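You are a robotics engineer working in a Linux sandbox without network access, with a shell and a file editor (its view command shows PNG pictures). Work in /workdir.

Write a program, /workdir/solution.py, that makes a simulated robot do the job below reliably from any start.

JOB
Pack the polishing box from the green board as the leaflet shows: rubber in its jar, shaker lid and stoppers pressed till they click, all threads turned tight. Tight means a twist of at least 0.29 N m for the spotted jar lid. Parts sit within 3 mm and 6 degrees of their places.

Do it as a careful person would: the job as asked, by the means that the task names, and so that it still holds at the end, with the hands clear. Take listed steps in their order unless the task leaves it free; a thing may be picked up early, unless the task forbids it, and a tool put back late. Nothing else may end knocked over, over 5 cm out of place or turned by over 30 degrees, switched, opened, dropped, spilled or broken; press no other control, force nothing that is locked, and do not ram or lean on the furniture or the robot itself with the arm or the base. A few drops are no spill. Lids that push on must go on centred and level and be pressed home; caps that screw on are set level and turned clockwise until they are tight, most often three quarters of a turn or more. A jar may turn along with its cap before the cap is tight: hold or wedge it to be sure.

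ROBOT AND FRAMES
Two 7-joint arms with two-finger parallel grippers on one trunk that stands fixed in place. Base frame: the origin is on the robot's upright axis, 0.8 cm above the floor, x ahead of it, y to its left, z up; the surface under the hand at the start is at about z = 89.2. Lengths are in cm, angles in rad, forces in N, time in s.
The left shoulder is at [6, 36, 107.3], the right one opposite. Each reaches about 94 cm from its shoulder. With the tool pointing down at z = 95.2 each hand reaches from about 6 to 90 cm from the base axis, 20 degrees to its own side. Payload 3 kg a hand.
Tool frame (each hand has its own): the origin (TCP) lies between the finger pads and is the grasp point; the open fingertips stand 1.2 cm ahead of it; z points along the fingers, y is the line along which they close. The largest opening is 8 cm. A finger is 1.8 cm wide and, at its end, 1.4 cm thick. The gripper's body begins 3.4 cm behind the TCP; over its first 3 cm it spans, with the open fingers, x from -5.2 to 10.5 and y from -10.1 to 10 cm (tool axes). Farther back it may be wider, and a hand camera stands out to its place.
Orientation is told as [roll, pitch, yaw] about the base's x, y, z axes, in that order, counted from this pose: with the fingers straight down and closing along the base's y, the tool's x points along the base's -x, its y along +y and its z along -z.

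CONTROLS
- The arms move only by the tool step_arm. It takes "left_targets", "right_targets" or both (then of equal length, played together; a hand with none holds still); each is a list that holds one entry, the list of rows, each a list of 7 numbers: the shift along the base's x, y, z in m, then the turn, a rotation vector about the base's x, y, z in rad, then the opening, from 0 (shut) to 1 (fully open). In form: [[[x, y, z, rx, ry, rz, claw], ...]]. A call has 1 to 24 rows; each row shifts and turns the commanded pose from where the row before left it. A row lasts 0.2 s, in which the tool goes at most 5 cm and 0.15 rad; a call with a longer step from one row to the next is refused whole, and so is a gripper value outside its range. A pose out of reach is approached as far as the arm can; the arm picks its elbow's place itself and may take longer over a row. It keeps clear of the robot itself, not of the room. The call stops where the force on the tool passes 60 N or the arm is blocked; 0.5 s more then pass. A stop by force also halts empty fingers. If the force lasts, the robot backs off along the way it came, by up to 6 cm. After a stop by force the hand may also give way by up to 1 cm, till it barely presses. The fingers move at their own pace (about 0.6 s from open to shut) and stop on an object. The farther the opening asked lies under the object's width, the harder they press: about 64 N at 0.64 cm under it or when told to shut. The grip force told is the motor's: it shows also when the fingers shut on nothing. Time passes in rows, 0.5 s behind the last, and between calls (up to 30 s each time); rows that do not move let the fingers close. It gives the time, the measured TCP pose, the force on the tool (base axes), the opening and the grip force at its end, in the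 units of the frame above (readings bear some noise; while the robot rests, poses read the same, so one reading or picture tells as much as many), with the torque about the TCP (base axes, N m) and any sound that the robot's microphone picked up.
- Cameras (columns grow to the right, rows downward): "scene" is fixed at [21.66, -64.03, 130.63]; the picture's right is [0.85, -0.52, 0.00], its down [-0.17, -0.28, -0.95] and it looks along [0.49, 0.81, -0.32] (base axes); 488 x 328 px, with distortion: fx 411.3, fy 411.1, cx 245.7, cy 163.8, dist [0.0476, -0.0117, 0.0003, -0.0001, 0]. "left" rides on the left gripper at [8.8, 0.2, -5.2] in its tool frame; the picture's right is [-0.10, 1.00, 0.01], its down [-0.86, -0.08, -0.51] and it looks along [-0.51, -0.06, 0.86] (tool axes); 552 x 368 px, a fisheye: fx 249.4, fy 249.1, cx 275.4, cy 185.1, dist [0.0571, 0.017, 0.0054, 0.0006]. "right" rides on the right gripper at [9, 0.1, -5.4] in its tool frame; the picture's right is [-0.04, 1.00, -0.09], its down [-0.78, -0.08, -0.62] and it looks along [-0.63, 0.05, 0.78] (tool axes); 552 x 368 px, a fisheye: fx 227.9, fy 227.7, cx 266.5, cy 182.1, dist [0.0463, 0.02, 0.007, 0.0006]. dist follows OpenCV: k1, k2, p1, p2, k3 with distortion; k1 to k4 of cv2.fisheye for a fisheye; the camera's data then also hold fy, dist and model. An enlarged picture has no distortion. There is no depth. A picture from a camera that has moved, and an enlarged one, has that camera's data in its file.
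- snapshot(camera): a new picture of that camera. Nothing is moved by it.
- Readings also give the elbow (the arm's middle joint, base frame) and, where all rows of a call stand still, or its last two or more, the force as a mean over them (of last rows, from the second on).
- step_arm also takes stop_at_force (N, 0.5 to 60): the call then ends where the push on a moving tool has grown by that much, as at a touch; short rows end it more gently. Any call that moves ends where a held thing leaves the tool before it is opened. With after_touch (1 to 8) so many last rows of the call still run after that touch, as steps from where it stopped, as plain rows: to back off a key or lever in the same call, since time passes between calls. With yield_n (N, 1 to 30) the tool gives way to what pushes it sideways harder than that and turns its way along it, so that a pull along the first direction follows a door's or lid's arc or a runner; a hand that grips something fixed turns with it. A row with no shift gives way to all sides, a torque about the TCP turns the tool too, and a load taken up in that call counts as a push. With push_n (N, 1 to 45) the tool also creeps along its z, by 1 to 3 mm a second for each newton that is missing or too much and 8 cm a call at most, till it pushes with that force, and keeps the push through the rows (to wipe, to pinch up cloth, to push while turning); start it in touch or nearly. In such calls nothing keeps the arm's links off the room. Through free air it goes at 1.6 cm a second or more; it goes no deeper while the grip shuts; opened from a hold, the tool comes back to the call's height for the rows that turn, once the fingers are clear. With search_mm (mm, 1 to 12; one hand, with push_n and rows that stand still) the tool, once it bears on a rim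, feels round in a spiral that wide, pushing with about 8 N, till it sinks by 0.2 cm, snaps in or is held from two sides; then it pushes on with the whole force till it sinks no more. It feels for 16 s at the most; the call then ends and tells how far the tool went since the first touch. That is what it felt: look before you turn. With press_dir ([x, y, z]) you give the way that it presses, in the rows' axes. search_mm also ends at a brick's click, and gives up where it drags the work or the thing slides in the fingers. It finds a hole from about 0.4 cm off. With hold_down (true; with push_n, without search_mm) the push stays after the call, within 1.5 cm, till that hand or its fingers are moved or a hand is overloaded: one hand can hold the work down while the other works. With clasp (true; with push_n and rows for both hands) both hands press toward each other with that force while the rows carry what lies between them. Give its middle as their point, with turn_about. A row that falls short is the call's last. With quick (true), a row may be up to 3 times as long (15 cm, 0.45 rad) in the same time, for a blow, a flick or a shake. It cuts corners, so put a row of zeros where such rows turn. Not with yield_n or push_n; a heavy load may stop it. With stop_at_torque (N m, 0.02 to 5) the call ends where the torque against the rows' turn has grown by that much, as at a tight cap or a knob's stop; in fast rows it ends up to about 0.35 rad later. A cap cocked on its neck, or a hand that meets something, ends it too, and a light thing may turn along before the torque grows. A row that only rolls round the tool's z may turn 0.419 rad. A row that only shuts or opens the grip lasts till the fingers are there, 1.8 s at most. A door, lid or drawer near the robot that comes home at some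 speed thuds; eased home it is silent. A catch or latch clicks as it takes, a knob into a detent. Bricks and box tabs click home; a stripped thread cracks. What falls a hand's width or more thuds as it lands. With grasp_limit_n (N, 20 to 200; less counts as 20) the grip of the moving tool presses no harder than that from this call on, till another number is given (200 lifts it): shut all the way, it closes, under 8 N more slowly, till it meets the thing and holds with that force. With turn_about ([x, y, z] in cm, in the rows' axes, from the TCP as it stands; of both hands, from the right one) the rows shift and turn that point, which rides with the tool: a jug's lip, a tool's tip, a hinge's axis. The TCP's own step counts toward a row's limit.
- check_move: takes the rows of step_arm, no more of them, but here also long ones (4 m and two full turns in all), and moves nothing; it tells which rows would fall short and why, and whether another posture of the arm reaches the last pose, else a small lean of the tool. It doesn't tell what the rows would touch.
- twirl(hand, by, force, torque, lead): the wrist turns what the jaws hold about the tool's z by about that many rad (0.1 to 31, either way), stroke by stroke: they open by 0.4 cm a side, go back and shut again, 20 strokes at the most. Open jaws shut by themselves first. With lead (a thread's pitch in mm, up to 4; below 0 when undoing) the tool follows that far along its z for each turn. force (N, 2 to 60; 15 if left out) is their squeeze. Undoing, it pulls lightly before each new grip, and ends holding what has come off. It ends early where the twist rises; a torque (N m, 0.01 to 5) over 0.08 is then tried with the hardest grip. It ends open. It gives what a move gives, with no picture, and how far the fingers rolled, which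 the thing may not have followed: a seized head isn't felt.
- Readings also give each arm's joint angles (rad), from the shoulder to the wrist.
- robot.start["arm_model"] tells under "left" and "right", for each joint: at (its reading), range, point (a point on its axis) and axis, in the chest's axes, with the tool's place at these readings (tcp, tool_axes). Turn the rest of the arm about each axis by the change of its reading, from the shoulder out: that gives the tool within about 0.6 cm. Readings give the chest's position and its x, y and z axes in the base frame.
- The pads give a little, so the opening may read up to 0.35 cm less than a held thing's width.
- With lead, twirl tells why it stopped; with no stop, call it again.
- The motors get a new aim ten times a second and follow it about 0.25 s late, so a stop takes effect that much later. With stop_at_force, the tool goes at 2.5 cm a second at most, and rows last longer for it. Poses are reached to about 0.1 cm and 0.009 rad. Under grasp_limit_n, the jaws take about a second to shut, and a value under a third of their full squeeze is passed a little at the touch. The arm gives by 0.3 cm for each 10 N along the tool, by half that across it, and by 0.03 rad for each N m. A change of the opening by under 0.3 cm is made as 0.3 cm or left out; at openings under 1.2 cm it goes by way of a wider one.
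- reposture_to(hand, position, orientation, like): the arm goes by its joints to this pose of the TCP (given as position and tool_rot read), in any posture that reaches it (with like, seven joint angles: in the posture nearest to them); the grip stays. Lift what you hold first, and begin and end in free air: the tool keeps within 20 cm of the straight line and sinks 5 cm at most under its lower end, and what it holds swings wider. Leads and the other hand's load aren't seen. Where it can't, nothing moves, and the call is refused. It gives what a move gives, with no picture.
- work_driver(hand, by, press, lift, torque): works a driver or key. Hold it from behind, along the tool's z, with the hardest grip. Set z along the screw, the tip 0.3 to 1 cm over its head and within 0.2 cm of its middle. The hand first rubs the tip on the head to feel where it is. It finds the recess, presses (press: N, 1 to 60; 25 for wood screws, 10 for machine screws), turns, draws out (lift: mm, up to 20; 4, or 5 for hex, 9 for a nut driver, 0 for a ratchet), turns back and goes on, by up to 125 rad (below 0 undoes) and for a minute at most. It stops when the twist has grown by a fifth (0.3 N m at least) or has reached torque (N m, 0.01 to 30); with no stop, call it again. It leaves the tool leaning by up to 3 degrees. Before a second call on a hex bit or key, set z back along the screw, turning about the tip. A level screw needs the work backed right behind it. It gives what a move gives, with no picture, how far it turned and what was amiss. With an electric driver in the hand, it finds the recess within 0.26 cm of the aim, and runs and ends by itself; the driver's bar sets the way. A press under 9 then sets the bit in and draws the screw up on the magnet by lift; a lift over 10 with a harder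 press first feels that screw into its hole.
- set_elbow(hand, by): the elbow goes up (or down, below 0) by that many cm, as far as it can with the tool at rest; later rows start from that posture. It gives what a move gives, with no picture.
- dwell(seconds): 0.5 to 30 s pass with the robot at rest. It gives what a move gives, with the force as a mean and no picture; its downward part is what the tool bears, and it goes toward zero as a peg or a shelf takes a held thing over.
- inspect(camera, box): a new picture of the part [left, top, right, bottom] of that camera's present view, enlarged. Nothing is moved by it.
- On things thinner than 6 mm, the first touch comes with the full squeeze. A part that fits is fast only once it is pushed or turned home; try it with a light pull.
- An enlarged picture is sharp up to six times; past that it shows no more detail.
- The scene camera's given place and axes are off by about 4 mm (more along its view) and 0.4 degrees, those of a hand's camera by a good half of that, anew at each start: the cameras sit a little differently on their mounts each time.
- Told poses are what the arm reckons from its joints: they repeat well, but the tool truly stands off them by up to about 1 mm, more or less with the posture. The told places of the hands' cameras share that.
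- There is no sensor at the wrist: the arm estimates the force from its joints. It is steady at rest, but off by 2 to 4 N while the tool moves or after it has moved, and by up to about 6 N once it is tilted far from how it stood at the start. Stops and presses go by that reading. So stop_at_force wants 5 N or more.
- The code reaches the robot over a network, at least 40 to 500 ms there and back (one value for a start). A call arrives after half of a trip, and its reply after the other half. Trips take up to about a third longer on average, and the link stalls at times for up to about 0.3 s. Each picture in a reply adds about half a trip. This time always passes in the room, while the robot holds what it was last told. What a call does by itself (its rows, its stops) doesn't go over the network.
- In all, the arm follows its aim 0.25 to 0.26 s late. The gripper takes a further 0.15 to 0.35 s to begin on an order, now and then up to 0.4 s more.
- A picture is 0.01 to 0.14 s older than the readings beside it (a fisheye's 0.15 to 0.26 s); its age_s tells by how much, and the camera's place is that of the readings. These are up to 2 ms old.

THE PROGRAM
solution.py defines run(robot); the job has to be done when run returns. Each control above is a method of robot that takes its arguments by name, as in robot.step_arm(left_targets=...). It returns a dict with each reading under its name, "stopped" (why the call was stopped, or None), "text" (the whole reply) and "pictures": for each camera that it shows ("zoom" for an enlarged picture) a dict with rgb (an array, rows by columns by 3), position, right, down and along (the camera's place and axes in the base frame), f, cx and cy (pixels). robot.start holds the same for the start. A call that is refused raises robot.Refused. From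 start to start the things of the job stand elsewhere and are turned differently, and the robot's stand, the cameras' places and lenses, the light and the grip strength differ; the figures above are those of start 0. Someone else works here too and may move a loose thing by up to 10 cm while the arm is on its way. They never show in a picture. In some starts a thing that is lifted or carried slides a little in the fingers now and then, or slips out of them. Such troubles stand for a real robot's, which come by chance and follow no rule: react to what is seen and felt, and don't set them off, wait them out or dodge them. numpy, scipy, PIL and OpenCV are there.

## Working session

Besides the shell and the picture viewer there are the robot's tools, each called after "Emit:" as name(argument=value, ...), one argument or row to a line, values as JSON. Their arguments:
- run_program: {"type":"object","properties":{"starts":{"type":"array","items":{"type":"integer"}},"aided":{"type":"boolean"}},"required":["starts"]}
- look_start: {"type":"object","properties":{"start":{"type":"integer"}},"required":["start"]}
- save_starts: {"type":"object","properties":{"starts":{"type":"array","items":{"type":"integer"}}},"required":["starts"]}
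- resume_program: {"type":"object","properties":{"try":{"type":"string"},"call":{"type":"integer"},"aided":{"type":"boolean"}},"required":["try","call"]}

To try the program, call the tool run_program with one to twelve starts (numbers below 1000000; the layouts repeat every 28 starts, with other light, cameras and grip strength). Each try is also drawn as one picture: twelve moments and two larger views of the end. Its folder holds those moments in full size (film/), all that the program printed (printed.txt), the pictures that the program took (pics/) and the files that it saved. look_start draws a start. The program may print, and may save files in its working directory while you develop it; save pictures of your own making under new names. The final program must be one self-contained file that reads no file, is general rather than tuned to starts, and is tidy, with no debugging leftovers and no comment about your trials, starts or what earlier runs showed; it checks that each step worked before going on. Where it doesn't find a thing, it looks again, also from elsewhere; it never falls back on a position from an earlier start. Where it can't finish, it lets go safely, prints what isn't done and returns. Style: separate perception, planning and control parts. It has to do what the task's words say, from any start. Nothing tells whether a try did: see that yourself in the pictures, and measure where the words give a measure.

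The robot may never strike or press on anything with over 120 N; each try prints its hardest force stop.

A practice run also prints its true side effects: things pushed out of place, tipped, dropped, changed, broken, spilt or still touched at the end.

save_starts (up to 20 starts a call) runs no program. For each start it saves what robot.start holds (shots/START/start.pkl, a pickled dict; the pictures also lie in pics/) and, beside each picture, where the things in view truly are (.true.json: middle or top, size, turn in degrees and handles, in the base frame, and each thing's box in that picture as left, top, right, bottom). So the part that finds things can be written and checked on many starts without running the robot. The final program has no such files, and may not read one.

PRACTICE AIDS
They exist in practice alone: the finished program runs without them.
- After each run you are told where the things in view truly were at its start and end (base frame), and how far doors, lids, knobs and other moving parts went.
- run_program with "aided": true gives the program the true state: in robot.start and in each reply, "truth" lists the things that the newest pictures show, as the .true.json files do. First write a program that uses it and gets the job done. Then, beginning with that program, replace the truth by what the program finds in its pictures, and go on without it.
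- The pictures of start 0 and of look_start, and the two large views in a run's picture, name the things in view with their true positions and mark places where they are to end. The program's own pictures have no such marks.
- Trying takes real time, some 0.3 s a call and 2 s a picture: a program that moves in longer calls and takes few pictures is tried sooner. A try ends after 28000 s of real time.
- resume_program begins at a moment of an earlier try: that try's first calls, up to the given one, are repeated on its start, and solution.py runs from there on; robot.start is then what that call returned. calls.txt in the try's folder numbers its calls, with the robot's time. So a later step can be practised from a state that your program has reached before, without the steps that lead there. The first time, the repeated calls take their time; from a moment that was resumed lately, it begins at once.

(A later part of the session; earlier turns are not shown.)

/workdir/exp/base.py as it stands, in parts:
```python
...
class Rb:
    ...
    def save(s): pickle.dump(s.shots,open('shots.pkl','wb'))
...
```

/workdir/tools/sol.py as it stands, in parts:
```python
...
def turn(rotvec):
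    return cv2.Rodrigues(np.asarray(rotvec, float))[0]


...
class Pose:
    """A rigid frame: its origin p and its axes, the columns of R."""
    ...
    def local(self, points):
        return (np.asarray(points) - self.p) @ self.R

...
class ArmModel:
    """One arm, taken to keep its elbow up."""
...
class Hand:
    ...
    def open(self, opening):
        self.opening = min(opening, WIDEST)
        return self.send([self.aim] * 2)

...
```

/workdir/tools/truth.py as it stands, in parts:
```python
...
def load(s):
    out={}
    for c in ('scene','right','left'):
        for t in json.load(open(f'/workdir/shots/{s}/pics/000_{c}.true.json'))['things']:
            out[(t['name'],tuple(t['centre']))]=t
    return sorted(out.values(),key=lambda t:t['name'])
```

```bash
cd /workdir && cat src/00_head.py src/10_geometry.py src/20_shapes.py src/25_kit.py src/27_hand.py
```

```text
"""Packs the polishing box in the order that its leaflet shows.

The file has five parts: geometry, the shapes of the kit, perception, planning and control.
Lengths are in cm, angles in rad, forces in N.
"""
import itertools
import re
from dataclasses import dataclass, field

import cv2
import numpy as np
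from scipy import ndimage, optimize
from scipy.spatial.transform import Rotation


# ======================================================================================
# Geometry
# ======================================================================================

X, Y, Z = np.eye(3)


def norm(v):
    return np.linalg.norm(v, axis=-1)


def unit(v):
    v = np.asarray(v, float)
    return v / np.maximum(norm(v), 1e-9)[..., None]


def turn(rotvec):
    return cv2.Rodrigues(np.asarray(rotvec, float))[0]


def rotvec_of(matrix):
    return Rotation.from_matrix(matrix).as_rotvec()


def wrap(angle):
    return (angle + np.pi) % (2 * np.pi) - np.pi


def heading_of(v):
    return np.arctan2(v[..., 1], v[..., 0])


def level(angle):
    """The horizontal unit vector with this heading."""
    return np.stack([np.cos(angle), np.sin(angle), np.zeros_like(angle, float)], -1)


def angle_between(a, b):
    return np.arccos(np.clip(np.sum(unit(a) * unit(b), -1), -1, 1))


def shortest_turn(a, b):
    """The smallest rotation that takes direction a to direction b."""
    axis = np.cross(a, b)
    if norm(axis) < 1e-8:
        axis = np.cross(a, X if abs(a[0]) < 0.9 else Y)
    return turn(unit(axis) * angle_between(a, b))


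def steps(low, high, spacing):
    """Evenly spread values from low to high, at most spacing apart."""
    return np.linspace(low, high, int(np.ceil(abs(high - low) / spacing - 1e-9)) + 1)


def grid(*axes):
    return np.stack(np.meshgrid(*axes, indexing="ij"), -1).reshape(-1, len(axes)).astype(float)


class Pose:
    """A rigid frame: its origin p and its axes, the columns of R."""

    def __init__(self, p=(0, 0, 0), R=None):
        self.p = np.array(p, float)
        self.R = np.eye(3) if R is None else np.array(R, float)

    def __mul__(self, other):
        return Pose(self.p + self.R @ other.p, self.R @ other.R)

    @property
    def axis(self):
        return self.R[:, 2]

    def inverse(self):
        return Pose(-self.R.T @ self.p, self.R.T)

    def apply(self, points):
        return np.asarray(points) @ self.R.T + self.p

    def local(self, points):
        return (np.asarray(points) - self.p) @ self.R

    def shifted(self, shift):
        return Pose(self.p + shift, self.R)

    def turned(self, matrix, about=None):
        about = self.p if about is None else about
        return Pose(about + matrix @ (self.p - about), matrix @ self.R)

    def toward(self, other, share):
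        return Pose(self.p + share * (other.p - self.p), turn(share * rotvec_of(other.R @ self.R.T)) @ self.R)


# ======================================================================================
# Shapes
# ======================================================================================

class Shape:
    """A solid in its own frame.

    skin, normals and paints sample its surface; outline(eye) gives the points and tangents
    of the edges seen from there; contains(points) tells which points lie inside.
    """

    def hides(self, points, eye):
        """Which of the points this solid hides from the eye."""
        rays = unit(eye - points)
        middle = -np.sum(points * rays, -1)
        half = np.sqrt(np.maximum(self.reach ** 2 - np.sum(points ** 2, -1) + middle ** 2, 0))
        near, far = np.maximum(middle - half, 0.12), np.minimum(middle + half, norm(eye - points))
        depths = near[:, None] + (far - near)[:, None] * np.linspace(0, 1, 32) ** 1.5
        return (far > near) & self.contains(points[:, None] + depths[..., None] * rays[:, None]).any(1)


class Lathe(Shape):
    """A solid of revolution about z, with its origin at half its height.

    The profile runs from the middle of the foot to the middle of the top. Each row gives a
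    radius, a height, the paint of the stretch that ends there, and whether that ring shows
    as a line.
    """

    def __init__(self, profile):
        rz = np.array([row[:2] for row in profile], float)
        self.height, self.radius = rz[:, 1].max(), rz[:, 0].max()
        self.rz = rz = rz - [0, self.height / 2]
        self.reach = norm(rz).max()
        self.lined = np.array([len(row) > 3 for row in profile])
        self.slopes = unit(np.diff(rz, axis=0)[:, ::-1] * [1, -1])
        skin, normals, paints = [], [], []
        for a, b, slope, row in zip(rz, rz[1:], self.slopes, profile[1:]):
            for share in steps(0, 1, 0.16 / norm(b - a))[1:]:
                r, z = a + share * (b - a)
                ring = level(steps(0, 2 * np.pi, 0.16 / max(r, 0.1))[1:])
                skin.append(r * ring + z * Z)
                normals.append(slope[0] * ring + slope[1] * Z)
                paints += [row[2] if share < 1 else ""] * len(ring)
        self.skin, self.normals, self.paints = np.vstack(skin), np.vstack(normals), np.array(paints)
        section = np.zeros((int(self.height * 50) + 9, int(self.radius * 50) + 5), np.uint8)
        cv2.fillPoly(section, [np.round((rz + [0, self.height / 2]) * 50 + [0, 4]).astype(np.int32)], 1)
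        self.section = cv2.erode(section, np.ones((5, 5))).astype(bool)

    def contains(self, points):
        rows, columns = self.section.shape
        r = np.minimum(np.hypot(points[..., 0], points[..., 1]) * 50 + 0.5, columns - 1)
        z = np.clip((points[..., 2] + self.height / 2) * 50 + 4.5, 0, rows - 1)
        return self.section[z.astype(int), r.astype(int)]

    def outline(self, eye, spacing):
        out, toward = np.hypot(eye[0], eye[1]), heading_of(eye)
        swing = self.slopes[:, 0] * out
        bias = self.slopes[:, 1] * eye[2] - np.sum(self.slopes * self.rz[:-1], 1)
        points, tangents = [], []
        for i in range(1, len(self.rz) - 1):
            r, z = self.rz[i]
            angles = steps(0, 2 * np.pi, spacing / r)[1:]
            before, after = (swing[k] * np.cos(angles - toward) + bias[k] > 0 for k in (i - 1, i))
            angles = angles[before | after if self.lined[i] else before ^ after]
            points.append(r * level(angles) + z * Z)
            tangents.append(level(angles + np.pi / 2))
        for i in np.flatnonzero(abs(bias) < abs(swing)):
            for side in (-1, 1):
                radial = level(toward + side * np.arccos(-bias[i] / swing[i]))
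                a, b = (r * radial + z * Z for r, z in self.rz[i:i + 2])
                line, along = line_points(a, b, spacing)
                points.append(line)
                tangents.append(along)
        points, tangents = np.vstack(points), np.vstack(tangents)
        seen = ~self.hides(points, eye)
        return points[seen], tangents[seen]


class Brick(Shape):
    """A cuboid with bevelled edges."""

    def __init__(self, size, bevel=0.0, paint=""):
        self.half, self.bevel = np.array(size) / 2, bevel
        self.height, self.radius, self.reach = size[2], norm(self.half[:2]), norm(self.half)
        skin, normals, paints = [], [], []
        for k, side in itertools.product(range(3), (-1, 1)):
            face = grid(*[[side * h] if i == k else steps(bevel - h, h - bevel, 0.16)
                          for i, h in enumerate(self.half)])
            skin.append(face)
            normals.append(np.tile(side * np.eye(3)[k], (len(face), 1)))
            paints += [paint] * len(face)
        self.skin, self.normals, self.paints = np.vstack(skin), np.vstack(normals), np.array(paints)

    def contains(self, points):
        return (abs(points) < self.half - self.bevel / 2).all(-1)

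    def outline(self, eye, spacing):
        corners = np.vstack([grid(*[(-h, h) for h in self.half - self.bevel * (1 - e)]) for e in np.eye(3)])
        seen = (corners - eye) @ shortest_turn(Z, -eye)
        rim = corners[cv2.convexHull((1000 * seen[:, :2] / seen[:, 2:]).astype(np.float32), returnPoints=False)[:, 0]]
        lines = [line_points(a, b, spacing) for a, b in zip(rim, np.roll(rim, 1, 0))]
        return np.vstack([line for line, _ in lines]), np.vstack([along for _, along in lines])


def line_points(a, b, spacing):
    """Points along a straight edge, and their tangents."""
    a, b = np.asarray(a, float), np.asarray(b, float)
    count = int(norm(b - a) / spacing + 0.5)
    return a + ((np.arange(count) + 0.5) / max(count, 1))[:, None] * (b - a), np.tile(unit(b - a), (count, 1))


def loop_points(centre, size, spacing):
    """Points and tangents round a level circle (one size) or rectangle (two sizes)."""
    if len(size) == 1:
        angles = steps(0, 2 * np.pi, 2 * spacing / size[0])[1:]
        return centre + size[0] / 2 * level(angles), level(angles + np.pi / 2)
    corners = centre + np.array([[1, 1, 0], [-1, 1, 0], [-1, -1, 0], [1, -1, 0]]) * [size[0] / 2, size[1] / 2, 0]
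    lines = [line_points(a, b, spacing) for a, b in zip(corners, np.roll(corners, -1, 0))]
    return np.vstack([line for line, _ in lines]), np.vstack([along for _, along in lines])


def crosses_box(points, eye, low, high):
    """Which of the sight lines from the eye to the points pass through the box."""
    rays = points - eye
    rays = np.where(abs(rays) < 1e-9, 1e-9, rays)
    a, b = (np.asarray(low) - eye) / rays, (np.asarray(high) - eye) / rays
    return np.maximum(np.minimum(a, b).max(-1), 0) < np.minimum(np.maximum(a, b).min(-1), 1)


# The kit. Places are given in the box's frame: the origin lies under its middle on the
# board, x runs along the row of bottles toward the brush, y from the front to that row.

LINE = True
BOX_SIZE = (24.2, 16.6, 5.0)
DECK = 4.6
BOARD_SIZE = (58.0, 26.0, 1.2)
BAIZE_SIZE = (56.4, 24.4)
POCKETS = {
    "polish": ((-7.8, 4.4), (4.76,)),
    "spirit": ((-0.5, 4.4), (4.16,)),
    "oil": ((6.2, 4.4), (3.56,)),
    "brush": ((10.2, 4.8), (1.0,)),
    "stick": ((10.2, 0.4), (1.44, 1.44)),
    "jar": ((-7.2, -3.8), (5.96,)),
    "shaker": ((-0.3, -4.2), (3.66,)),
    "block": ((7.2, -4.4), (6.76, 2.76)),
}


# The hand, as boxes in the tool's frame.

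HANDS = ("left", "right")
DOWN = np.diag([-1.0, 1.0, -1.0])
TIP = 1.2
WIDEST = 8.0
PALM = ((-2.1, -10.3, -6.0), (2.1, 10.3, -3.4))
HAND_BOXES = [
    PALM,
    ((-2.7, -10.3, -8.0), (2.7, 10.3, -6.0)),
    ((-3.2, -10.4, -11.5), (3.2, 10.4, -8.0)),
    ((-3.6, -9.0, -15.0), (3.6, 9.0, -11.5)),
    ((-4.4, -3.5, -24.0), (4.4, 3.5, -10.5)),
    ((-5.3, -2.5, -8.2), (-2.7, 2.5, -4.3)),
    ((2.7, -0.8, -9.8), (7.5, 0.8, -6.5)),
    ((7.3, -1.7, -8.3), (11.0, 1.7, -4.7)),
]


def finger_boxes(opening):
    """Pad, slant and root of both fingers."""
    boxes = []
    for half, inner, outer, back, front in ((0.9, 0, 1.4, -0.5, TIP), (1.0, 0.8, 2.1, -1.4, -0.5),
                                            (1.05, 1.2, 2.65, -3.4, -1.4)):
        for side in (-1, 1):
            near, far = sorted((side * (opening / 2 + inner), side * (opening / 2 + outer)))
            boxes.append(((-half, near, back), (half, far, front)))
    return boxes
```

```bash
cd /workdir && cat src/30_view.py src/35_box.py
```

```text
# ======================================================================================
# Perception
# ======================================================================================

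CHANNELS = np.array([[0.4, 0.4, 0.2], [1.2, -1.2, 0], [0, 1.2, -1.2]], np.float32)


class View:
    """A picture with its camera, and the pose and opening of the hand that carries it."""

    def __init__(self, picture, hand=None, tool=None, opening=0.0):
        self.rgb = np.ascontiguousarray(picture["rgb"])
        self.told = Pose(picture["position"], np.c_[picture["right"], picture["down"], picture["along"]])
        self.pose = self.told
        self.focal = np.array([picture["f"], picture.get("fy", picture["f"])])
        self.centre = np.array([picture["cx"], picture["cy"]])
        self.size = np.array(self.rgb.shape[1::-1])
        self.model, self.dist = picture.get("model"), picture.get("dist")
        self.hand, self.tool, self.opening = hand, tool, opening
        self.smooth = cv2.GaussianBlur(self.rgb.astype(np.float32), (0, 0), 0.7) @ CHANNELS.T
        self.maps = {}

    def project(self, points, pose=None):
        q = (pose or self.pose).local(points)
        if self.model == "fisheye":
            r = np.maximum(norm(q[..., :2]), 1e-9)
            angle = np.minimum(np.arctan2(r, q[..., 2]), 1.5)
            scale = angle * np.polyval([*self.dist[::-1], 1], angle ** 2) / r
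        else:
            scale = 1 / np.maximum(q[..., 2], 0.1)
            if self.model:
                r2 = np.minimum((norm(q[..., :2]) * scale) ** 2, 2)
                scale = scale * (1 + self.dist[0] * r2 + self.dist[1] * r2 ** 2)
        return q[..., :2] * scale[..., None] * self.focal + self.centre

    def scale_at(self, point):
        """Pixels per cm at this point."""
        return self.focal[0] / max(self.pose.local(point)[2], 1.0)

    def shows(self, points):
        """Which points lie inside the picture and are not behind the camera's own hand."""
        pixels = self.project(points)
        seen = ((pixels > 3) & (pixels < self.size - 4)).all(-1)
        if self.tool is not None:
            local, eye = self.tool.local(points), self.tool.local(self.pose.p)
            for low, high in finger_boxes(self.opening) + [PALM]:
                seen &= ~crosses_box(local, eye, np.subtract(low, 0.12), np.add(high, 0.12))
        return seen

    def snap(self, points, tangents, reach):
        """Looks across each edge point for the nearest clear edge within reach pixels.

        Gives the pixels found, the edges' normals in the picture and weights from 0 to 1.
        """
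        pixels = self.project(points)
        along = unit(self.project(points + 0.01 * tangents) - pixels)
        across = along[:, ::-1] * [1, -1]
        offsets = np.arange(-np.ceil(reach) - 2, np.ceil(reach) + 2.1, 0.5)
        spots = (pixels[:, None, None] + offsets[:, None, None] * across[:, None, None]
                 + np.arange(-3, 3.1, 1.5)[:, None] * along[:, None, None])
        profile = sample(self.smooth, spots).mean(2)
        contrast = norm(profile[:, 4:] - profile[:, :-4]) / (profile[..., 0].mean(1)[:, None] + 12)
        left, middle, right, offsets = contrast[:, :-2], contrast[:, 1:-1], contrast[:, 2:], offsets[3:-3]
        clear = middle ** 2 / (middle ** 2 + 0.09 ** 2) * ((middle >= left) & (middle > right))
        best = (clear * middle ** 0.2 * np.exp(-(offsets / reach) ** 2)).argmax(1)
        left, middle, right, clear = (a[np.arange(len(best)), best] for a in (left, middle, right, clear))
        fine = np.clip(0.25 * (left - right) / np.minimum(left - 2 * middle + right, -1e-6), -0.25, 0.25)
        return pixels + (offsets[best] + fine)[:, None] * across, across, clear


def sample(image, pixels):
    """The image's values at these pixels, interpolated."""
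    flat = pixels.reshape(-1, 2).astype(np.float32)
    padded = np.pad(flat, ((0, -len(flat) % 1024 or 1024), (0, 0))).reshape(-1, 1024, 2)
    values = cv2.remap(image, padded, None, cv2.INTER_LINEAR, borderMode=cv2.BORDER_REPLICATE)
    return values.reshape(-1, *image.shape[2:])[:len(flat)].reshape(*pixels.shape[:-1], *image.shape[2:])


def edge_map(view, slack):
    """For eight directions, how clear an edge runs within slack pixels of each pixel."""
    slack = int(np.clip(round(slack), 1, 16))
    if ("edges", slack) not in view.maps:
        image = cv2.GaussianBlur(view.smooth, (0, 0), 0.5 + 0.1 * slack)
        light = cv2.blur(image[..., 0], (9, 9)) + 12
        dx, dy = (cv2.Sobel(image, -1, *order, scale=0.25 + 0.012 * slack) for order in ((1, 0), (0, 1)))
        xx, yy, xy = (np.sum(a * b, -1) / light ** 2 for a, b in ((dx, dx), (dy, dy), (dx, dy)))
        disc = cv2.getStructuringElement(cv2.MORPH_ELLIPSE, (2 * slack - 1,) * 2)
        layers = []
        for angle in np.arange(8) * np.pi / 4:
            aligned = np.maximum((xx - yy) * np.float32(np.cos(angle)) + 2 * xy * np.float32(np.sin(angle)), 0)
            layer = aligned ** 3 / ((xx + yy) ** 2 + 1e-12) / (xx + yy + 0.07 ** 2)
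            layers.append(cv2.GaussianBlur(cv2.dilate((255 * layer).astype(np.uint8), disc), (0, 0), 0.5 * slack))
        view.maps["edges", slack] = np.stack(layers)
    return view.maps["edges", slack]


def edge_votes(view, points, tangents, shifts, slack):
    """How well the edges show in the view for each shift of them, allowing slack cm."""
    layers = edge_map(view, slack * view.scale_at(points.mean(0)))
    along = view.project(points + 0.01 * tangents) - view.project(points)
    layer = np.round(heading_of(along) * 8 / np.pi + 4).astype(int) % 8
    pixels = np.round(view.project(points + shifts[:, None])).astype(int)
    inside = ((pixels >= 0) & (pixels < view.size)).all(-1)
    pixels = pixels * inside[..., None]
    return np.where(inside, layers[layer, pixels[..., 1], pixels[..., 0]], 70).mean(1) / 255


def edge_equations(view, points, tangents, reach):
    """For each edge point: how the picture's edge moves with the point, the misfit in pixels,
    and a weight that fades for faint and for distant edges."""
    found, across, clear = view.snap(points, tangents, reach)
    pixels = view.project(points)
    slopes = np.stack([np.sum((view.project(points + 0.01 * e) - pixels) * across, -1) / 0.01 for e in np.eye(3)], -1)
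    misfit = np.sum((found - pixels) * across, -1)
    return slopes, misfit, clear / (1 + (2 * misfit / reach) ** 2) ** 2


def pocket_edges(names, spacing):
    loops = [loop_points(np.array([*POCKETS[name][0], DECK]), POCKETS[name][1], spacing) for name in names]
    return np.vstack([points for points, _ in loops]), np.vstack([tangents for _, tangents in loops])


def find_baize(views, height):
    """The rough pose of the green board in wide pictures, or None."""
    cells = grid(np.arange(10, 130), np.arange(-90, 90), [height])
    votes = []
    for view in views:
        red, green, blue = np.log(cv2.GaussianBlur(view.rgb, (0, 0), 1).astype(np.float32) + 8).transpose(2, 0, 1)
        greenness = np.clip((green - 0.6 * red - 0.4 * blue - 0.08) / 0.08, 0, 1) * (green > red) * (green > blue)
        votes.append(sample(greenness, view.project(cells)) * view.shows(cells))
    votes = np.sqrt(np.mean(votes, 0)).reshape(120, 180).astype(np.float32)
    best, found = 0.25, None
    for yaw in np.radians(np.arange(-180, 0, 2)):
        local = abs(grid(np.arange(-36, 37), np.arange(-36, 37), [0]) @ turn(yaw * Z))[:, :2]
        baize = (local < np.array(BAIZE_SIZE) / 2).all(1)
        free = baize & (local > np.array(BOX_SIZE[:2]) / 2).any(1)
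        border = ~baize & (local < np.array(BAIZE_SIZE) / 2 + 4).all(1)
        match = cv2.filter2D(votes, -1, (free / free.sum() - border / free.sum()).reshape(73, 73))
        if match.max() > best:
            best, found = match.max(), Pose(cells[match.argmax()], turn(yaw * Z))
    return found


def find_box(view, guess):
    """The box's pose from its pockets in one picture, searched near the guess, or None."""
    points, tangents = pocket_edges(POCKETS, 1.2)
    sight = guess.apply(DECK * Z) - view.pose.p
    places = grid(steps(-5, 5, 0.4), steps(-5, 5, 0.4), [0])
    shifts = np.vstack([places + rise * sight / sight[2] for rise in (-2, -0.7, 0.7, 2)])
    best, box = 0, guess
    for yaw in np.radians(np.r_[-12:13:2, 168:193:2]):
        pose = guess.turned(turn(yaw * Z))
        votes = edge_votes(view, pose.apply(points), tangents @ pose.R.T, shifts, 0.3)
        if votes.max() > best:
            best, box = votes.max(), pose.shifted(shifts[votes.argmax()])
    box, match = fit_drawing(box, *pocket_edges(POCKETS, 0.3), [view], (10, 10, 8, 6, 4, 3, 2), 5.0)
    return box if match > 0.5 else None


def fit_drawing(pose, points, tangents, views, reaches, rise, hidden=None):
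    """Fits place and heading of a level set of edges, whose height may be off by about rise.

    Gives the pose and the share of the edges that were found.
    """
    start, match = pose, 0.0
    stiffness = np.array([0.01, 0.01, (3 / rise) ** 2, 1.0])
    seen = [view.shows(pose.apply(points)) for view in views]
    if hidden:
        seen = [shown & ~hidden(pose.apply(points), view.pose.p) for view, shown in zip(views, seen)]
    if np.sum(seen) < 25:
        return pose, match
    for reach in reaches:
        rows, misfits, weights = [], [], []
        for view, shown in zip(views, seen):
            placed = pose.apply(points[shown])
            slopes, misfit, weight = edge_equations(view, placed, tangents[shown] @ pose.R.T, reach)
            rows.append(np.c_[slopes, np.cross(placed - pose.p, slopes)[:, 2]])
            misfits.append(misfit)
            weights.append(weight)
        rows, misfits, weights = np.vstack(rows), np.concatenate(misfits), np.concatenate(weights)
        change = np.linalg.solve(rows.T * weights @ rows + np.diag(stiffness),
                                 rows.T @ (weights * misfits) + stiffness * np.r_[start.p - pose.p, 0])
        pose, match = pose.turned(turn(change[3] * Z)).shifted(change[:3]), weights.mean()
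    return pose, match


def calibrate(views, box):
    """Finds how a hand's camera truly sits, from its views of the box, whose height is known.

    Gives the camera's offset from its told pose, and the box's pose.
    """
    points, tangents = pocket_edges(POCKETS, 0.25)
    sightings = []
    for view in views:
        pose, match = fit_drawing(box, points, tangents, [view], (22, 22, 16, 12, 8, 6, 4, 3, 2), 5.0)
        if match > 0.5:
            seen = view.shows(pose.apply(points))
            sightings.append((view, points[seen], *view.snap(pose.apply(points[seen]), tangents[seen] @ pose.R.T, 2)))

    def unpack(x):
        return Pose(x[:3], turn(x[3:6])), box.turned(turn(x[8] * Z)).shifted([x[6], x[7], 0])

    def misfits(x):
        offset, pose = unpack(x)
        return np.concatenate([clear * np.sum((view.project(pose.apply(local), view.told * offset) - found) * across, -1)
                               for view, local, found, across, clear in sightings] + [x / spread])

    spread = np.array([0.3, 0.3, 0.3, 0.006, 0.006, 0.006, 2, 2, 0.1])
    return unpack(optimize.least_squares(misfits, np.zeros(9), x_scale=spread, loss="soft_l1").x)
```

```bash
cd /workdir && cat src/50_arm.py src/70_hand.py exp/survey.py tools/build.py tools/truth.py tools/mont.py
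```

```text
# ======================================================================================
# Planning
# ======================================================================================

def tool_axes(lean, spin):
    """The tool's axes: pointing down, spun about the vertical, then leant by a rotation vector."""
    return turn(lean) @ turn(spin * Z) @ DOWN


def lean_and_spin(R):
    lean = shortest_turn(-Z, R[:, 2])
    return rotvec_of(lean), heading_of(-(lean.T @ R)[:, 0])


@dataclass
class Postures:
    """Where an arm's joints lie for a batch of tool poses, and how awkward each pose is."""
    elbow: np.ndarray
    wrist: np.ndarray
    spare: np.ndarray
    cost: np.ndarray


class ArmModel:
    """One arm, taken to keep its elbow up."""

    def __init__(self, model, chest):
        points, axes = np.array(model["point"]), np.array(model["axis"])
        self.shoulder = chest + points[0]
        self.side = np.sign(self.shoulder[1])
        self.upper, self.fore = norm(points[3] - points[0]), norm(points[4] - points[3])
        self.crank = np.arcsin(norm(np.cross(unit(points[4] - points[3]), axes[4])))
        hand = np.array(model["tcp"]) - points[4]
        self.length, self.offset = abs(hand @ axes[6]), norm(np.cross(hand, axes[6]))
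        self.bend_range = model["range"][5]
        self.roll_range = np.sort(self.side * np.array(model["range"][6]))

    def postures(self, p, R):
        """Solves the arm for tool places p (n by 3) and axes R (n by 3 by 3)."""
        z = R[:, :, 2]
        flange = p - self.length * z - self.shoulder
        hinge = level(heading_of(flange) + np.pi / 2)
        for _ in range(8):
            wrist = flange - self.offset * unit(np.cross(z, hinge))
            stretch, out = norm(wrist), level(heading_of(wrist))
            cosine = (stretch ** 2 + self.fore ** 2 - self.upper ** 2) / (2 * stretch * self.fore)
            slope = (np.arcsin(wrist[:, 2] / stretch) - np.arccos(np.clip(cosine, -1, 1)))[:, None]
            forearm = np.cos(slope - self.crank) * out + np.sin(slope - self.crank) * Z
            normal, bent = np.cross(Z, out), np.cross(forearm, z)
            upright = np.sum(bent * normal, -1)
            hinge = unit(hinge + unit(bent * np.where(upright < -0.7 * norm(bent), -1, 1)[:, None] + 0.05 * normal))
        twist = angle_between(hinge, normal)
        bend = angle_between(forearm, z) * np.sign(np.sum(bent * hinge, -1))
        roll = np.arctan2(-np.sum(np.cross(hinge, R[:, :, 1]) * z, -1), np.sum(hinge * R[:, :, 1], -1))
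        roll_left = np.ptp(self.roll_range) / 2 - abs(wrap(roll - self.roll_range.mean()))
        spare = self.upper + self.fore - stretch
        cost = (1.2 * np.exp(-np.maximum(spare, 0) / 1.2) + 2 * np.exp(-np.maximum(roll_left, 0) / 0.3)
                + 0.3 * twist ** 2 * (1 + 3 * np.exp(-(bend / 0.6) ** 2)) + 0.6 * np.exp(-2 * bend))
        fits = (spare > 0.1) & (stretch > 28) & (roll_left > 0.1) & (twist < 2.2) & (bend > self.bend_range[0] + 0.1)
        elbow = wrist - self.fore * (np.cos(slope) * out + np.sin(slope) * Z)
        return Postures(self.shoulder + elbow, self.shoulder + wrist, spare, np.where(fits, cost, np.inf))

    def attitude(self, tool):
        """The tool's lean and spin, the spin counted so that it lies within the wrist's range."""
        lean, spin = lean_and_spin(tool.R)
        middle = heading_of(tool.p - self.length * tool.axis - self.shoulder) + self.roll_range.mean()
        return lean, middle + wrap(spin - middle)

    def sweep(self, start, end):
        """Poses from start to end that turn the wrist the way that it can go."""
        (lean0, spin0), (lean1, spin1) = self.attitude(start), self.attitude(end)
        count = max(norm(end.p - start.p) / 2.5, abs(spin1 - spin0) / 0.2, norm(lean1 - lean0) / 0.12, 1)
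        return [Pose(start.p + t * (end.p - start.p), tool_axes(lean0 + t * (lean1 - lean0), spin0 + t * (spin1 - spin0)))
                for t in steps(0, 1, 1 / count)]


def stack(poses):
    return np.array([pose.p for pose in poses]), np.array([pose.R for pose in poses])


# ======================================================================================
# Control
# ======================================================================================

class Setback(Exception):
    """A step did not go as planned; the caller looks again and retries."""


class Hand:
    """Drives one arm and its camera."""

    def __init__(self, robot, readings, name):
        self.robot, self.readings, self.name = robot, readings, name
        self.model = ArmModel(robot.start["arm_model"][name], np.array(readings["chest position"]))
        self.lens = View(robot.start["pictures"][name])
        self.mount = self.pose.inverse() * self.lens.told
        self.lens_offset = Pose()
        self.aim, self.opening = self.pose, min(self.width, WIDEST)

    def reading(self, key):
        return np.array(self.readings[f"{self.name}_{key}"], float)

    @property
    def pose(self):
        return Pose(self.reading("position"), Rotation.from_euler("xyz", self.reading("tool_rot")).as_matrix() @ DOWN)

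    @property
    def width(self):
        return float(self.reading("grip_width"))

    def rows(self, poses):
        """The rows that lead from the commanded pose through these poses."""
        return [[*((b.p - a.p) / 100).tolist(), *rotvec_of(b.R @ a.R.T).tolist(), float(self.opening / WIDEST)]
                for a, b in zip([self.aim] + poses, poses)]

    def reaches(self, poses):
        """Whether the arm can go through these poses from where it is."""
        picks = np.unique(np.round(np.linspace(0, len(poses) - 1, 24)).astype(int))
        try:
            reply = self.robot.check_move(**{f"{self.name}_targets": [self.rows([poses[i] for i in picks])]})
        except self.robot.Refused:
            return False
        return "every row is in reach" in reply["text"]

    def send(self, poses, **options):
        """Plays up to 24 poses, one a row."""
        reply = self.robot.step_arm(**{f"{self.name}_targets": [self.rows(poses)]}, **options)
        self.readings.update(reply)
        strayed = reply["stopped"] or "out of reach" in reply["text"] or "push_n" in options
        self.aim = self.pose if strayed else poses[-1]
        unloaded = norm(self.reading("ft_force")) < 8
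        if unloaded and (norm(self.aim.p - self.pose.p) > 0.35 or norm(rotvec_of(self.aim.R.T @ self.pose.R)) > 0.03):
            self.aim = self.pose
        return reply

    def follow(self, poses, stride=3.5, rest=0, **options):
        """Goes through the poses, by at most stride cm a row, then rests for so many rows."""
        fine = []
        for a, b in zip([self.aim] + poses, poses):
            count = max(norm(b.p - a.p) / stride, norm(rotvec_of(b.R @ a.R.T)) / 0.148, 1)
            fine += [a.toward(b, t) for t in steps(0, 1, 1 / count)[1:]]
        fine += fine[-1:] * rest
        for i in range(0, len(fine), 24):
            reply = self.send(fine[i:i + 24], **options)
            if reply["stopped"] or "out of reach" in reply["text"]:
                break
        return reply

    def settle(self, target, within=0.04):
        """Trims the commanded pose till the measured one lies on the target."""
        for _ in range(4):
            shift, twist = target.p - self.pose.p, target.R @ self.pose.R.T
            if norm(shift) < within and norm(rotvec_of(twist)) < 0.012:
                return
            self.follow([self.aim.turned(twist).shifted(shift)], stride=0.5, rest=1)

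    def open(self, opening):
        self.opening = min(opening, WIDEST)
        return self.send([self.aim] * 2)

    def grip(self, force):
        self.opening = 0.0
        return self.send([self.aim] * 3, grasp_limit_n=force)

    def picture(self, target, radius):
        """An enlarged picture of the ball round the target, or None if that is out of sight."""
        camera = self.pose * self.mount
        centre = self.lens.project(target, camera)
        half = max(self.lens.focal[0] * np.arctan(radius / norm(target - camera.p)), 46)
        low, high = np.maximum(centre - half, 0), np.minimum(centre + half, self.lens.size)
        if (high - low < half).any():
            return None
        reply = self.robot.inspect(camera=self.name, box=[int(v) for v in (*low, *high)])
        view = View(reply["pictures"]["zoom"], self.name, None, self.width)
        view.tool, view.pose = view.told * self.mount.inverse(), view.told * self.lens_offset
        return view

import pickle,time
def dump(v): return dict(rgb=v.rgb,position=v.told.p,right=v.told.R[:,0],down=v.told.R[:,1],along=v.told.R[:,2],f=v.focal[0],cx=v.centre[0],cy=v.centre[1],hand=v.hand,tool=(v.tool.p,v.tool.R),opening=v.opening,pose=(v.pose.p,v.pose.R))
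LEANS=[np.zeros(3)]+[t*level(a) for t in (.25,.5,.75) for a in np.arange(12)*np.pi/6]
AX=np.array([tool_axes(l,s) for l in LEANS for s in np.arange(18)*np.pi/9])
def goview(h,target,dist,sight,spin=None):
    s=AX@unit([-.38,0,.92]); p=target-dist*s-AX@h.mount.p
    c=h.model.postures(p,AX).cost+5*angle_between(s,sight)+np.where(p[:,2]<111,99,0)
    want=h.pose.R[:,0] if spin is None else tool_axes(np.zeros(3),spin)[:,0]
    c+=(.25 if spin is None else 2)*angle_between(AX[:,:,0],want)
    for i in np.argsort(c)[:8]:
        path=h.model.sweep(h.aim,Pose(p[i],AX[i]))[1:]
        if h.reaches(path): h.follow(path,rest=2); return True
        print('unreach',h.name,p[i].round(),file=LOG)
def run(robot):
    global LOG
    LOG=open('log.txt','w',buffering=1); t0=time.time()
    rd=dict(robot.start); H={n:Hand(robot,rd,n) for n in HANDS}
    box=find_baize([View(p) for p in robot.start['pictures'].values()],91); S=[]
    def shot(h,P,r,tag):
        v=h.picture(P,r); d=dump(v); d.update(tag=tag,truth=robot.check_move(left_targets=[[[0]*6+[1]]])['truth']); S.append(d); return v
    def park(h):
        h.follow(h.model.sweep(h.aim,Pose([38,h.model.side*52,122],DOWN))[1:])
    park(H['left']); first=True
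    for n in ('right','left'):
        h=H[n]; sd=h.model.side; h.opening=0; C=box.apply(DECK*Z); az=heading_of(C-h.model.shoulder); V=[]
        for sp,d in ((1.1,33),(-.2,26),(-1.5,30),(-2.8,34)):
            spin=az+sd*sp
            goview(h,C,d,tool_axes(-.15*level(az+np.pi/2),spin)@unit([-.38,0,.92]),spin); V.append(shot(h,C,14,'box'))
            if first: box=find_box(V[0],box); first=False; C=box.apply(DECK*Z)
        h.lens_offset,box=calibrate(V,box); print(n,h.lens_offset.p.round(2),rotvec_of(h.lens_offset.R).round(4),box.p.round(2),file=LOG)
        T=box.apply([-sd*26,sd*2,0])
        for sg in ([0,0,-1],[sd*.42,.25,-1],[-sd*.2,.5,-1]):
            goview(h,T,42,box.R@unit(sg)); shot(h,T,23,'survey')
        if n=='right':
            goview(h,box.apply([0,20,8]),50,box.R@unit([-.1,1,-.8])); shot(h,box.apply([0,20,8]),30,'leaflet'); park(h)
    pickle.dump(S,open('shots.pkl','wb')); print(round(time.time()-t0),time.strftime('%X'))
import sys,glob
s=''.join(open(f).read() for f in sorted(glob.glob('/workdir/src/*.py')))
open('/workdir/tools/sol.py','w').write(s)
if len(sys.argv)>1 and sys.argv[1]=='lib': sys.exit()
for f in sys.argv[1:]: s+='\n'+open(f).read()
open('/workdir/solution.py','w').write(s.rstrip()+'\n')
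compile(s,'solution.py','exec')
import json,glob
def load(s):
    out={}
    for c in ('scene','right','left'):
        for t in json.load(open(f'/workdir/shots/{s}/pics/000_{c}.true.json'))['things']:
            out[(t['name'],tuple(t['centre']))]=t
    return sorted(out.values(),key=lambda t:t['name'])
import sys,glob
from PIL import Image, ImageDraw
def mont(files,cols,out,scale=1.0,rot=0,label=True):
    ims=[Image.open(f).convert('RGB') for f in files]
    ims=[i.rotate(rot).resize((int(i.width*scale),int(i.height*scale)),Image.LANCZOS) for i in ims]
    w=max(i.width for i in ims);h=max(i.height for i in ims)
    M=Image.new('RGB',(w*cols,h*((len(ims)+cols-1)//cols)))
    for k,i in enumerate(ims):
        if label: ImageDraw.Draw(i).text((2,2),'/'.join(files[k].replace('/pics','').split('/')[-2:]),fill=(255,255,0))
        M.paste(i,(w*(k%cols),h*(k//cols)))
    M.save(out)
if __name__=='__main__':
    mont(sys.argv[4:],int(sys.argv[1]),'/workdir/pics/a.png',float(sys.argv[2]),int(sys.argv[3]))
```

```bash
cd /workdir && cat > tools/show.py <<'E'
import sys,pickle,numpy as np
from PIL import Image
def sheet(ims,cols,out='/workdir/pics/a.png',scale=1):
    ims=[Image.fromarray(np.ascontiguousarray(i)) for i in ims]
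    ims=[i.resize((int(i.width*scale),int(i.height*scale)),Image.LANCZOS) for i in ims]
    w=max(i.width for i in ims);h=max(i.height for i in ims)
    M=Image.new('RGB',(w*cols,h*((len(ims)+cols-1)//cols)))
    for k,i in enumerate(ims): M.paste(i,(w*(k%cols),h*(k//cols)))
    M.save(out)
if __name__=='__main__':
    S=pickle.load(open(sys.argv[1]+'/shots.pkl','rb'))
    sheet([s['rgb'] for s in S if s['tag'] in sys.argv[2].split(',')],3)
E
python3 tools/show.py runs/013_start28 survey; cat runs/013_start28/log.txt; python3 -c "
import pickle
S=pickle.load(open('runs/013_start28/shots.pkl','rb'))
T={}
for s in S:
    for t in s['truth']: T[(t['name'],tuple(t['centre']))]=t
for t in T.values(): print(t)
print([ (s['tag'],s['rgb'].shape,round(s['f'])) for s in S])
"
```

```text
right [ 0.06 -0.21 -0.14] [-0.001  -0.0078  0.0127] [68.45 14.59 90.26]
left [-0.06  0.16 -0.08] [-0.0009  0.      0.0003] [68.44 14.59 90.26]
{'name': 'stone polish bottle', 'centre': [74.8, -4.9, 95.3], 'size': [4.6, 4.6, 9.8], 'yaw': 53.0, 'tilt': 0, 'foot_top_z': [90.4, 100.2]}
{'name': 'stone spirit bottle', 'centre': [70.3, -23.4, 91.2], 'size': [4.0, 4.0, 9.8], 'yaw': 165.0, 'tilt': 90, 'foot_top_z': [88.5, 93.9]}
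{'name': 'stone oil bottle', 'centre': [67.9, -2.6, 95.3], 'size': [3.4, 3.4, 9.8], 'yaw': -139.0, 'tilt': 0, 'foot_top_z': [90.4, 100.2]}
{'name': 'small rubber jar', 'centre': [68.9, 51.0, 92.6], 'size': [5.8, 5.8, 6.8], 'yaw': -79.0, 'tilt': 0, 'foot_top_z': [89.2, 96.0]}
{'name': 'small polishing rubber', 'centre': [77.0, 48.2, 92.0], 'size': [3.6, 3.9, 5.5], 'yaw': -172.0, 'tilt': 0, 'foot_top_z': [89.2, 94.7]}
{'name': 'pumice shaker', 'centre': [69.9, 34.2, 92.6], 'size': [3.5, 3.5, 4.4], 'yaw': -74.0, 'tilt': 0, 'foot_top_z': [90.4, 94.8]}
{'name': 'short polish brush', 'centre': [65.4, 44.1, 96.6], 'size': [1.8, 1.8, 12.4], 'yaw': 174.0, 'tilt': 0, 'foot_top_z': [90.4, 102.8]}
{'name': 'shellac stick', 'centre': [58.8, -3.2, 91.1], 'size': [1.3, 1.3, 6.0], 'yaw': 131.0, 'tilt': 90, 'foot_top_z': [90.4, 91.7]}
{'name': 'small cork block', 'centre': [50.8, -15.3, 90.5], 'size': [6.6, 2.6, 4.4], 'yaw': 20.0, 'tilt': 90, 'foot_top_z': [89.2, 91.8]}
{'name': 'cork stopper', 'centre': [57.9, -8.5, 91.5], 'size': [2.1, 2.1, 2.2], 'yaw': -40.0, 'tilt': 0, 'foot_top_z': [90.4, 92.6]}
{'name': 'cork stopper', 'centre': [51.1, 2.3, 90.3], 'size': [2.1, 2.1, 2.2], 'yaw': 140.0, 'tilt': 0, 'foot_top_z': [89.2, 91.4]}
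{'name': 'cork stopper', 'centre': [47.8, -5.7, 90.3], 'size': [2.1, 2.1, 2.2], 'yaw': 86.0, 'tilt': 92, 'foot_top_z': [89.0, 91.5]}
{'name': 'spotted jar lid', 'centre': [74.4, 40.7, 91.1], 'size': [5.6, 5.6, 1.4], 'yaw': 110.0, 'tilt': 0, 'foot_top_z': [90.4, 91.8]}
{'name': 'shaker lid', 'centre': [90.7, 38.5, 89.8], 'size': [3.7, 3.7, 1.1], 'yaw': 155.0, 'tilt': 0, 'foot_top_z': [89.2, 90.3]}
{'name': 'fitted polishing box', 'centre': [68.5, 14.6, 92.9], 'size': [24.2, 16.6, 5.0], 'yaw': -104.0, 'tilt': 0, 'foot_top_z': [90.4, 95.4]}
{'name': 'baize work board', 'centre': [68.7, 14.6, 91.1], 'size': [58.0, 26.0, 3.8], 'yaw': -104.0, 'tilt': 0, 'foot_top_z': [89.2, 93.0]}
{'name': 'checked polishing rubber', 'centre': [84.8, 51.0, 91.5], 'corners': [[86.4, 53.9, 94.6], [82.8, 53.7, 90.1], [84.1, 47.5, 90.4], [86.3, 47.8, 90.1]], 'top_z': 95.4}
{'name': 'polish dish', 'centre': [86.9, 65.2, 90.8], 'size': [14.1, 13.7, 3.2], 'yaw': -51.0, 'tilt': 0, 'foot_top_z': [89.2, 92.5]}
[('box', (552, 552, 3), 602), ('box', (552, 552, 3), 459), ('box', (552, 552, 3), 541), ('box', (552, 552, 3), 621), ('survey', (552, 552, 3), 448), ('survey', (552, 552, 3), 448), ('survey', (552, 552, 3), 448), ('leaflet', (552, 552, 3), 405), ('box', (552, 552, 3), 587), ('box', (552, 552, 3), 442), ('box', (552, 552, 3), 523), ('box', (552, 552, 3), 606), ('survey', (552, 552, 3), 434), ('survey', (552, 552, 3), 434), ('survey', (552, 552, 3), 434)]
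```

View /workdir/pics/a.png

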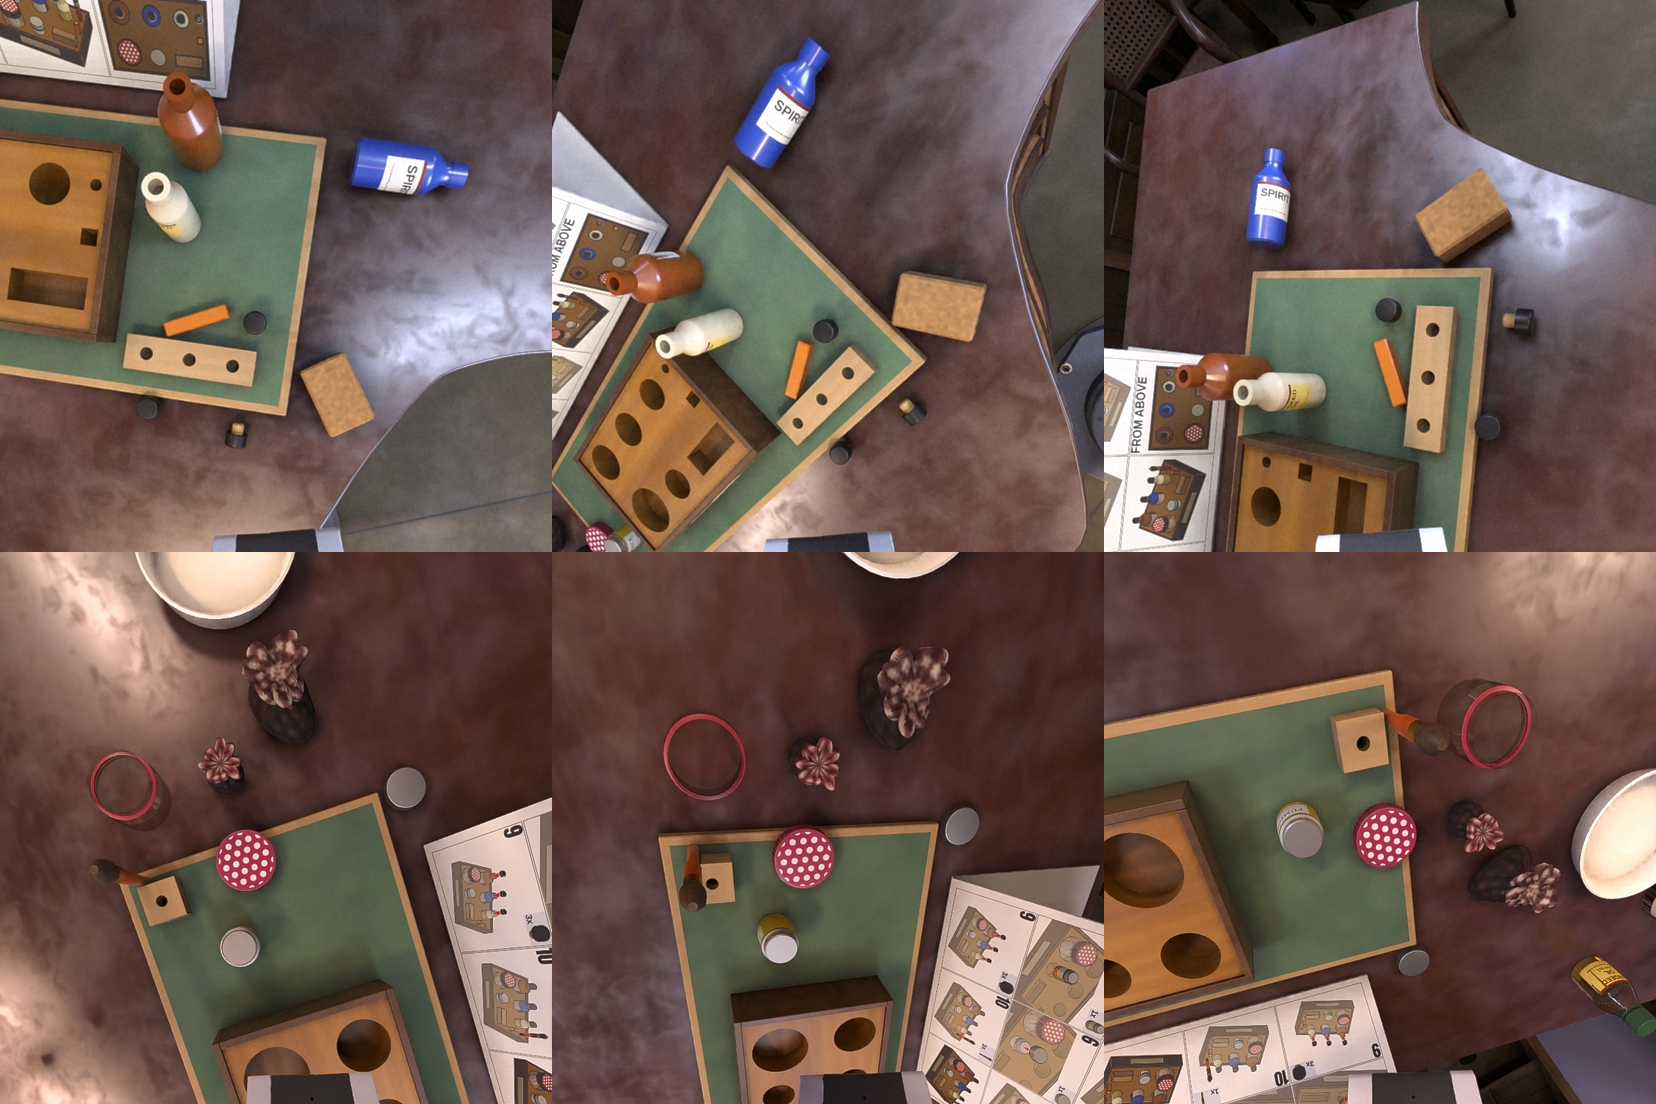

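```bash
cd /workdir && cat exp/base.py | head -60; python3 -c "
import pickle,sys
sys.path.insert(0,'tools')
from sol import *
s=pickle.load(open('shots/0/start.pkl','rb'))
m=ArmModel(s['arm_model']['left'],np.array(s['chest position']))
print(vars(m))
print(s.keys())
import truth
for a in (0,28,56,12,40,1012):
    T=truth.load(a); b=[t for t in T if 'box' in t['name']][0]; B=Pose(np.array(b['centre'])-2.5*Z,turn(np.radians(b['yaw'])*Z))
    print(a,b['centre'],b['yaw'],[(t['name'].split()[-2][:3]+t['name'].split()[-1][:3],*B.local(t['centre']).round(0)[:2].astype(int).tolist(),t.get('tilt')) for t in T if t is not b])
"

```

```text
import numpy as np, cv2, time, pickle
from scipy.spatial.transform import Rotation as Rot
DOWN=np.diag([-1.,1,-1])
def unit(v): v=np.asarray(v,float); return v/np.linalg.norm(v)
def rotv(v): return Rot.from_rotvec(v).as_matrix()
def yawR(a): return rotv([0,0,a])@DOWN
class Rb:
    def __init__(s,robot):
        s.r=robot; s.last=robot.start; s.open={h:min(1,robot.start[h+'_grip_width']/8) for h in('left','right')}
        s.mount={}; s.lens={}; s.shots=[]
        for h in ('left','right'):
            p=robot.start.get('pictures',{}).get(h) or robot.snapshot(camera=h)['pictures'][h]
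            P,R=s.pose(h); A=np.array([p['right'],p['down'],p['along']]).T
            s.mount[h]=(R.T@(p['position']-P),R.T@A); s.lens[h]=p
        s.truth={}
    def pose(s,h): return np.array(s.last[h+'_position']),Rot.from_euler('xyz',s.last[h+'_tool_rot']).as_matrix()@DOWN
    def rows(s,h,P,R,o,step=4,turn=.14):
        P0,R0=s.pose(h); P=P0 if P is None else np.array(P,float); R=R0 if R is None else R
        w=Rot.from_matrix(R@R0.T).as_rotvec(); d=P-P0
        n=int(max(1,np.ceil(np.linalg.norm(d)/step),np.ceil(np.linalg.norm(w)/turn)))
        return [[*map(float,d/n/100),*map(float,w/n),o]]*n
    def move(s,h,P=None,R=None,o=None,step=4,turn=.14,still=0,**k):
        if o is not None: s.open[h]=o/8
        rows=s.rows(h,P,R,s.open[h],step,turn)+[[0]*6+[s.open[h]]]*still
        for i in range(0,len(rows),24):
            s.last=s.r.step_arm(**{h+'_targets':[rows[i:i+24]]},**k)
            if s.last['stopped']: break
        return s.last
    def pix(s,h,X):
        P,R=s.pose(h); c,A=s.mount[h]; p=s.lens[h]
        q=(np.atleast_2d(X)-(P+R@c))@(R@A)
        r=np.hypot(q[:,0],q[:,1]); th=np.arctan2(r,q[:,2]); k=p['dist']
        d=th*(1+k[0]*th**2+k[1]*th**4+k[2]*th**6+k[3]*th**8)
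        return np.c_[p['cx']+p['f']*d*q[:,0]/r, p['cy']+p['fy']*d*q[:,1]/r]
    def zoom(s,h,X,rad,tag=''):
        P,R=s.pose(h); c,A=s.mount[h]
        u,v=s.pix(h,X)[0]; w=s.lens[h]['f']*np.arctan(rad/np.linalg.norm(X-(P+R@c)))
        box=[max(0,int(u-w)),max(0,int(v-w)),min(552,int(u+w)),min(368,int(v+w))]
        r=s.r.inspect(camera=h,box=box); p=r['pictures']['zoom']; p.update(hand=h,box=box,tag=tag,tool=(P,R),truth=r.get('truth'))
        s.shots.append(p); return p
    def snap(s,h,tag=''):
        r=s.r.snapshot(camera=h); p=r['pictures'][h]; p.update(hand=h,tag=tag,tool=s.pose(h) if h!='scene' else None,truth=r.get('truth')); s.shots.append(p); return p
    def cam_to(s,h,C,R,**k):
        return s.move(h,np.array(C)-R@s.mount[h][0],R,**k)
    def save(s): pickle.dump(s.shots,open('shots.pkl','wb'))
def pitch(a,y=0): return rotv([0,0,y])@rotv([0,-a,0])@DOWN
{'shoulder': array([  6.  ,  35.99, 107.29]), 'side': np.float64(1.0), 'upper': np.float64(32.662914750524024), 'fore': np.float64(39.2798752543844), 'crank': np.float64(0.21150785096056535), 'length': np.float64(20.699376000000004), 'offset': np.float64(8.79702119300073), 'bend_range': [-0.57596, 3.12414], 'roll_range': array([-3.64774,  2.07694])}
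dict_keys(['stopped', 'text', 't', 'left_position', 'left_tool_rot', 'left_ft_force', 'left_moment', 'left_grip_width', 'left_grip_force', 'left_joint angles', 'left_elbow', 'right_position', 'right_tool_rot', 'right_ft_force', 'right_moment', 'right_grip_width', 'right_grip_force', 'right_joint angles', 'right_elbow', 'chest position', 'chest axes', 'pictures', 'arm_model'])
0 [68.5, 14.6, 92.9] -104.0 [('worboa', 0, 0, 0), ('corsto', 25, -5, 0), ('corsto', 16, -14, 0), ('corsto', 25, -14, 60), ('pumsha', -19, -3, 0), ('shalid', -29, 16, 0), ('shesti', 20, -5, 90), ('polbru', -28, -10, 0), ('corblo', 33, -10, 90), ('polrub', -35, 0, 0), ('rubjar', -35, -8, 0), ('jarlid', -27, -1, 0), ('oilbot', 17, 4, 0), ('polbot', 17, 11, 0), ('spibot', 37, 11, 90)]
28 [68.5, 14.6, 92.9] -104.0 [('worboa', 0, 0, 0), ('corsto', 25, -5, 0), ('corsto', 16, -14, 0), ('corsto', 25, -15, 92), ('pumsha', -19, -3, 0), ('shalid', -29, 16, 0), ('shesti', 20, -5, 90), ('polbru', -28, -10, 0), ('corblo', 33, -10, 90), ('polrub', -35, 0, 0), ('rubjar', -35, -8, 0), ('jarlid', -27, -1, 0), ('oilbot', 17, 4, 0), ('polbot', 17, 11, 0), ('spibot', 36, 11, 90)]
56 [68.5, 14.6, 92.9] -104.0 [('worboa', 0, 0, 0), ('corsto', 25, -5, 0), ('corsto', 16, -14, 0), ('corsto', 25, -17, 180), ('pumsha', -19, -3, 0), ('shalid', -29, 16, 0), ('shesti', 20, -5, 90), ('polbru', -28, -10, 0), ('corblo', 33, -10, 90), ('polrub', -35, 0, 0), ('rubjar', -35, -8, 0), ('jarlid', -27, -1, 0), ('oilbot', 17, 4, 0), ('polbot', 17, 11, 0), ('spibot', 36, 11, 90)]Traceback (most recent call last):
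  File "<string>", line 12, in <module>
    print(a,b['centre'],b['yaw'],[(t['name'].split()[-2][:3]+t['name'].split()[-1][:3],*B.local(t['centre']).round(0)[:2].astype(int).tolist(),t.get('tilt')) for t in T if t is not b])
                                   ~~~~~~~~~~~~~~~~~^^^^
IndexError: list index out of range
```

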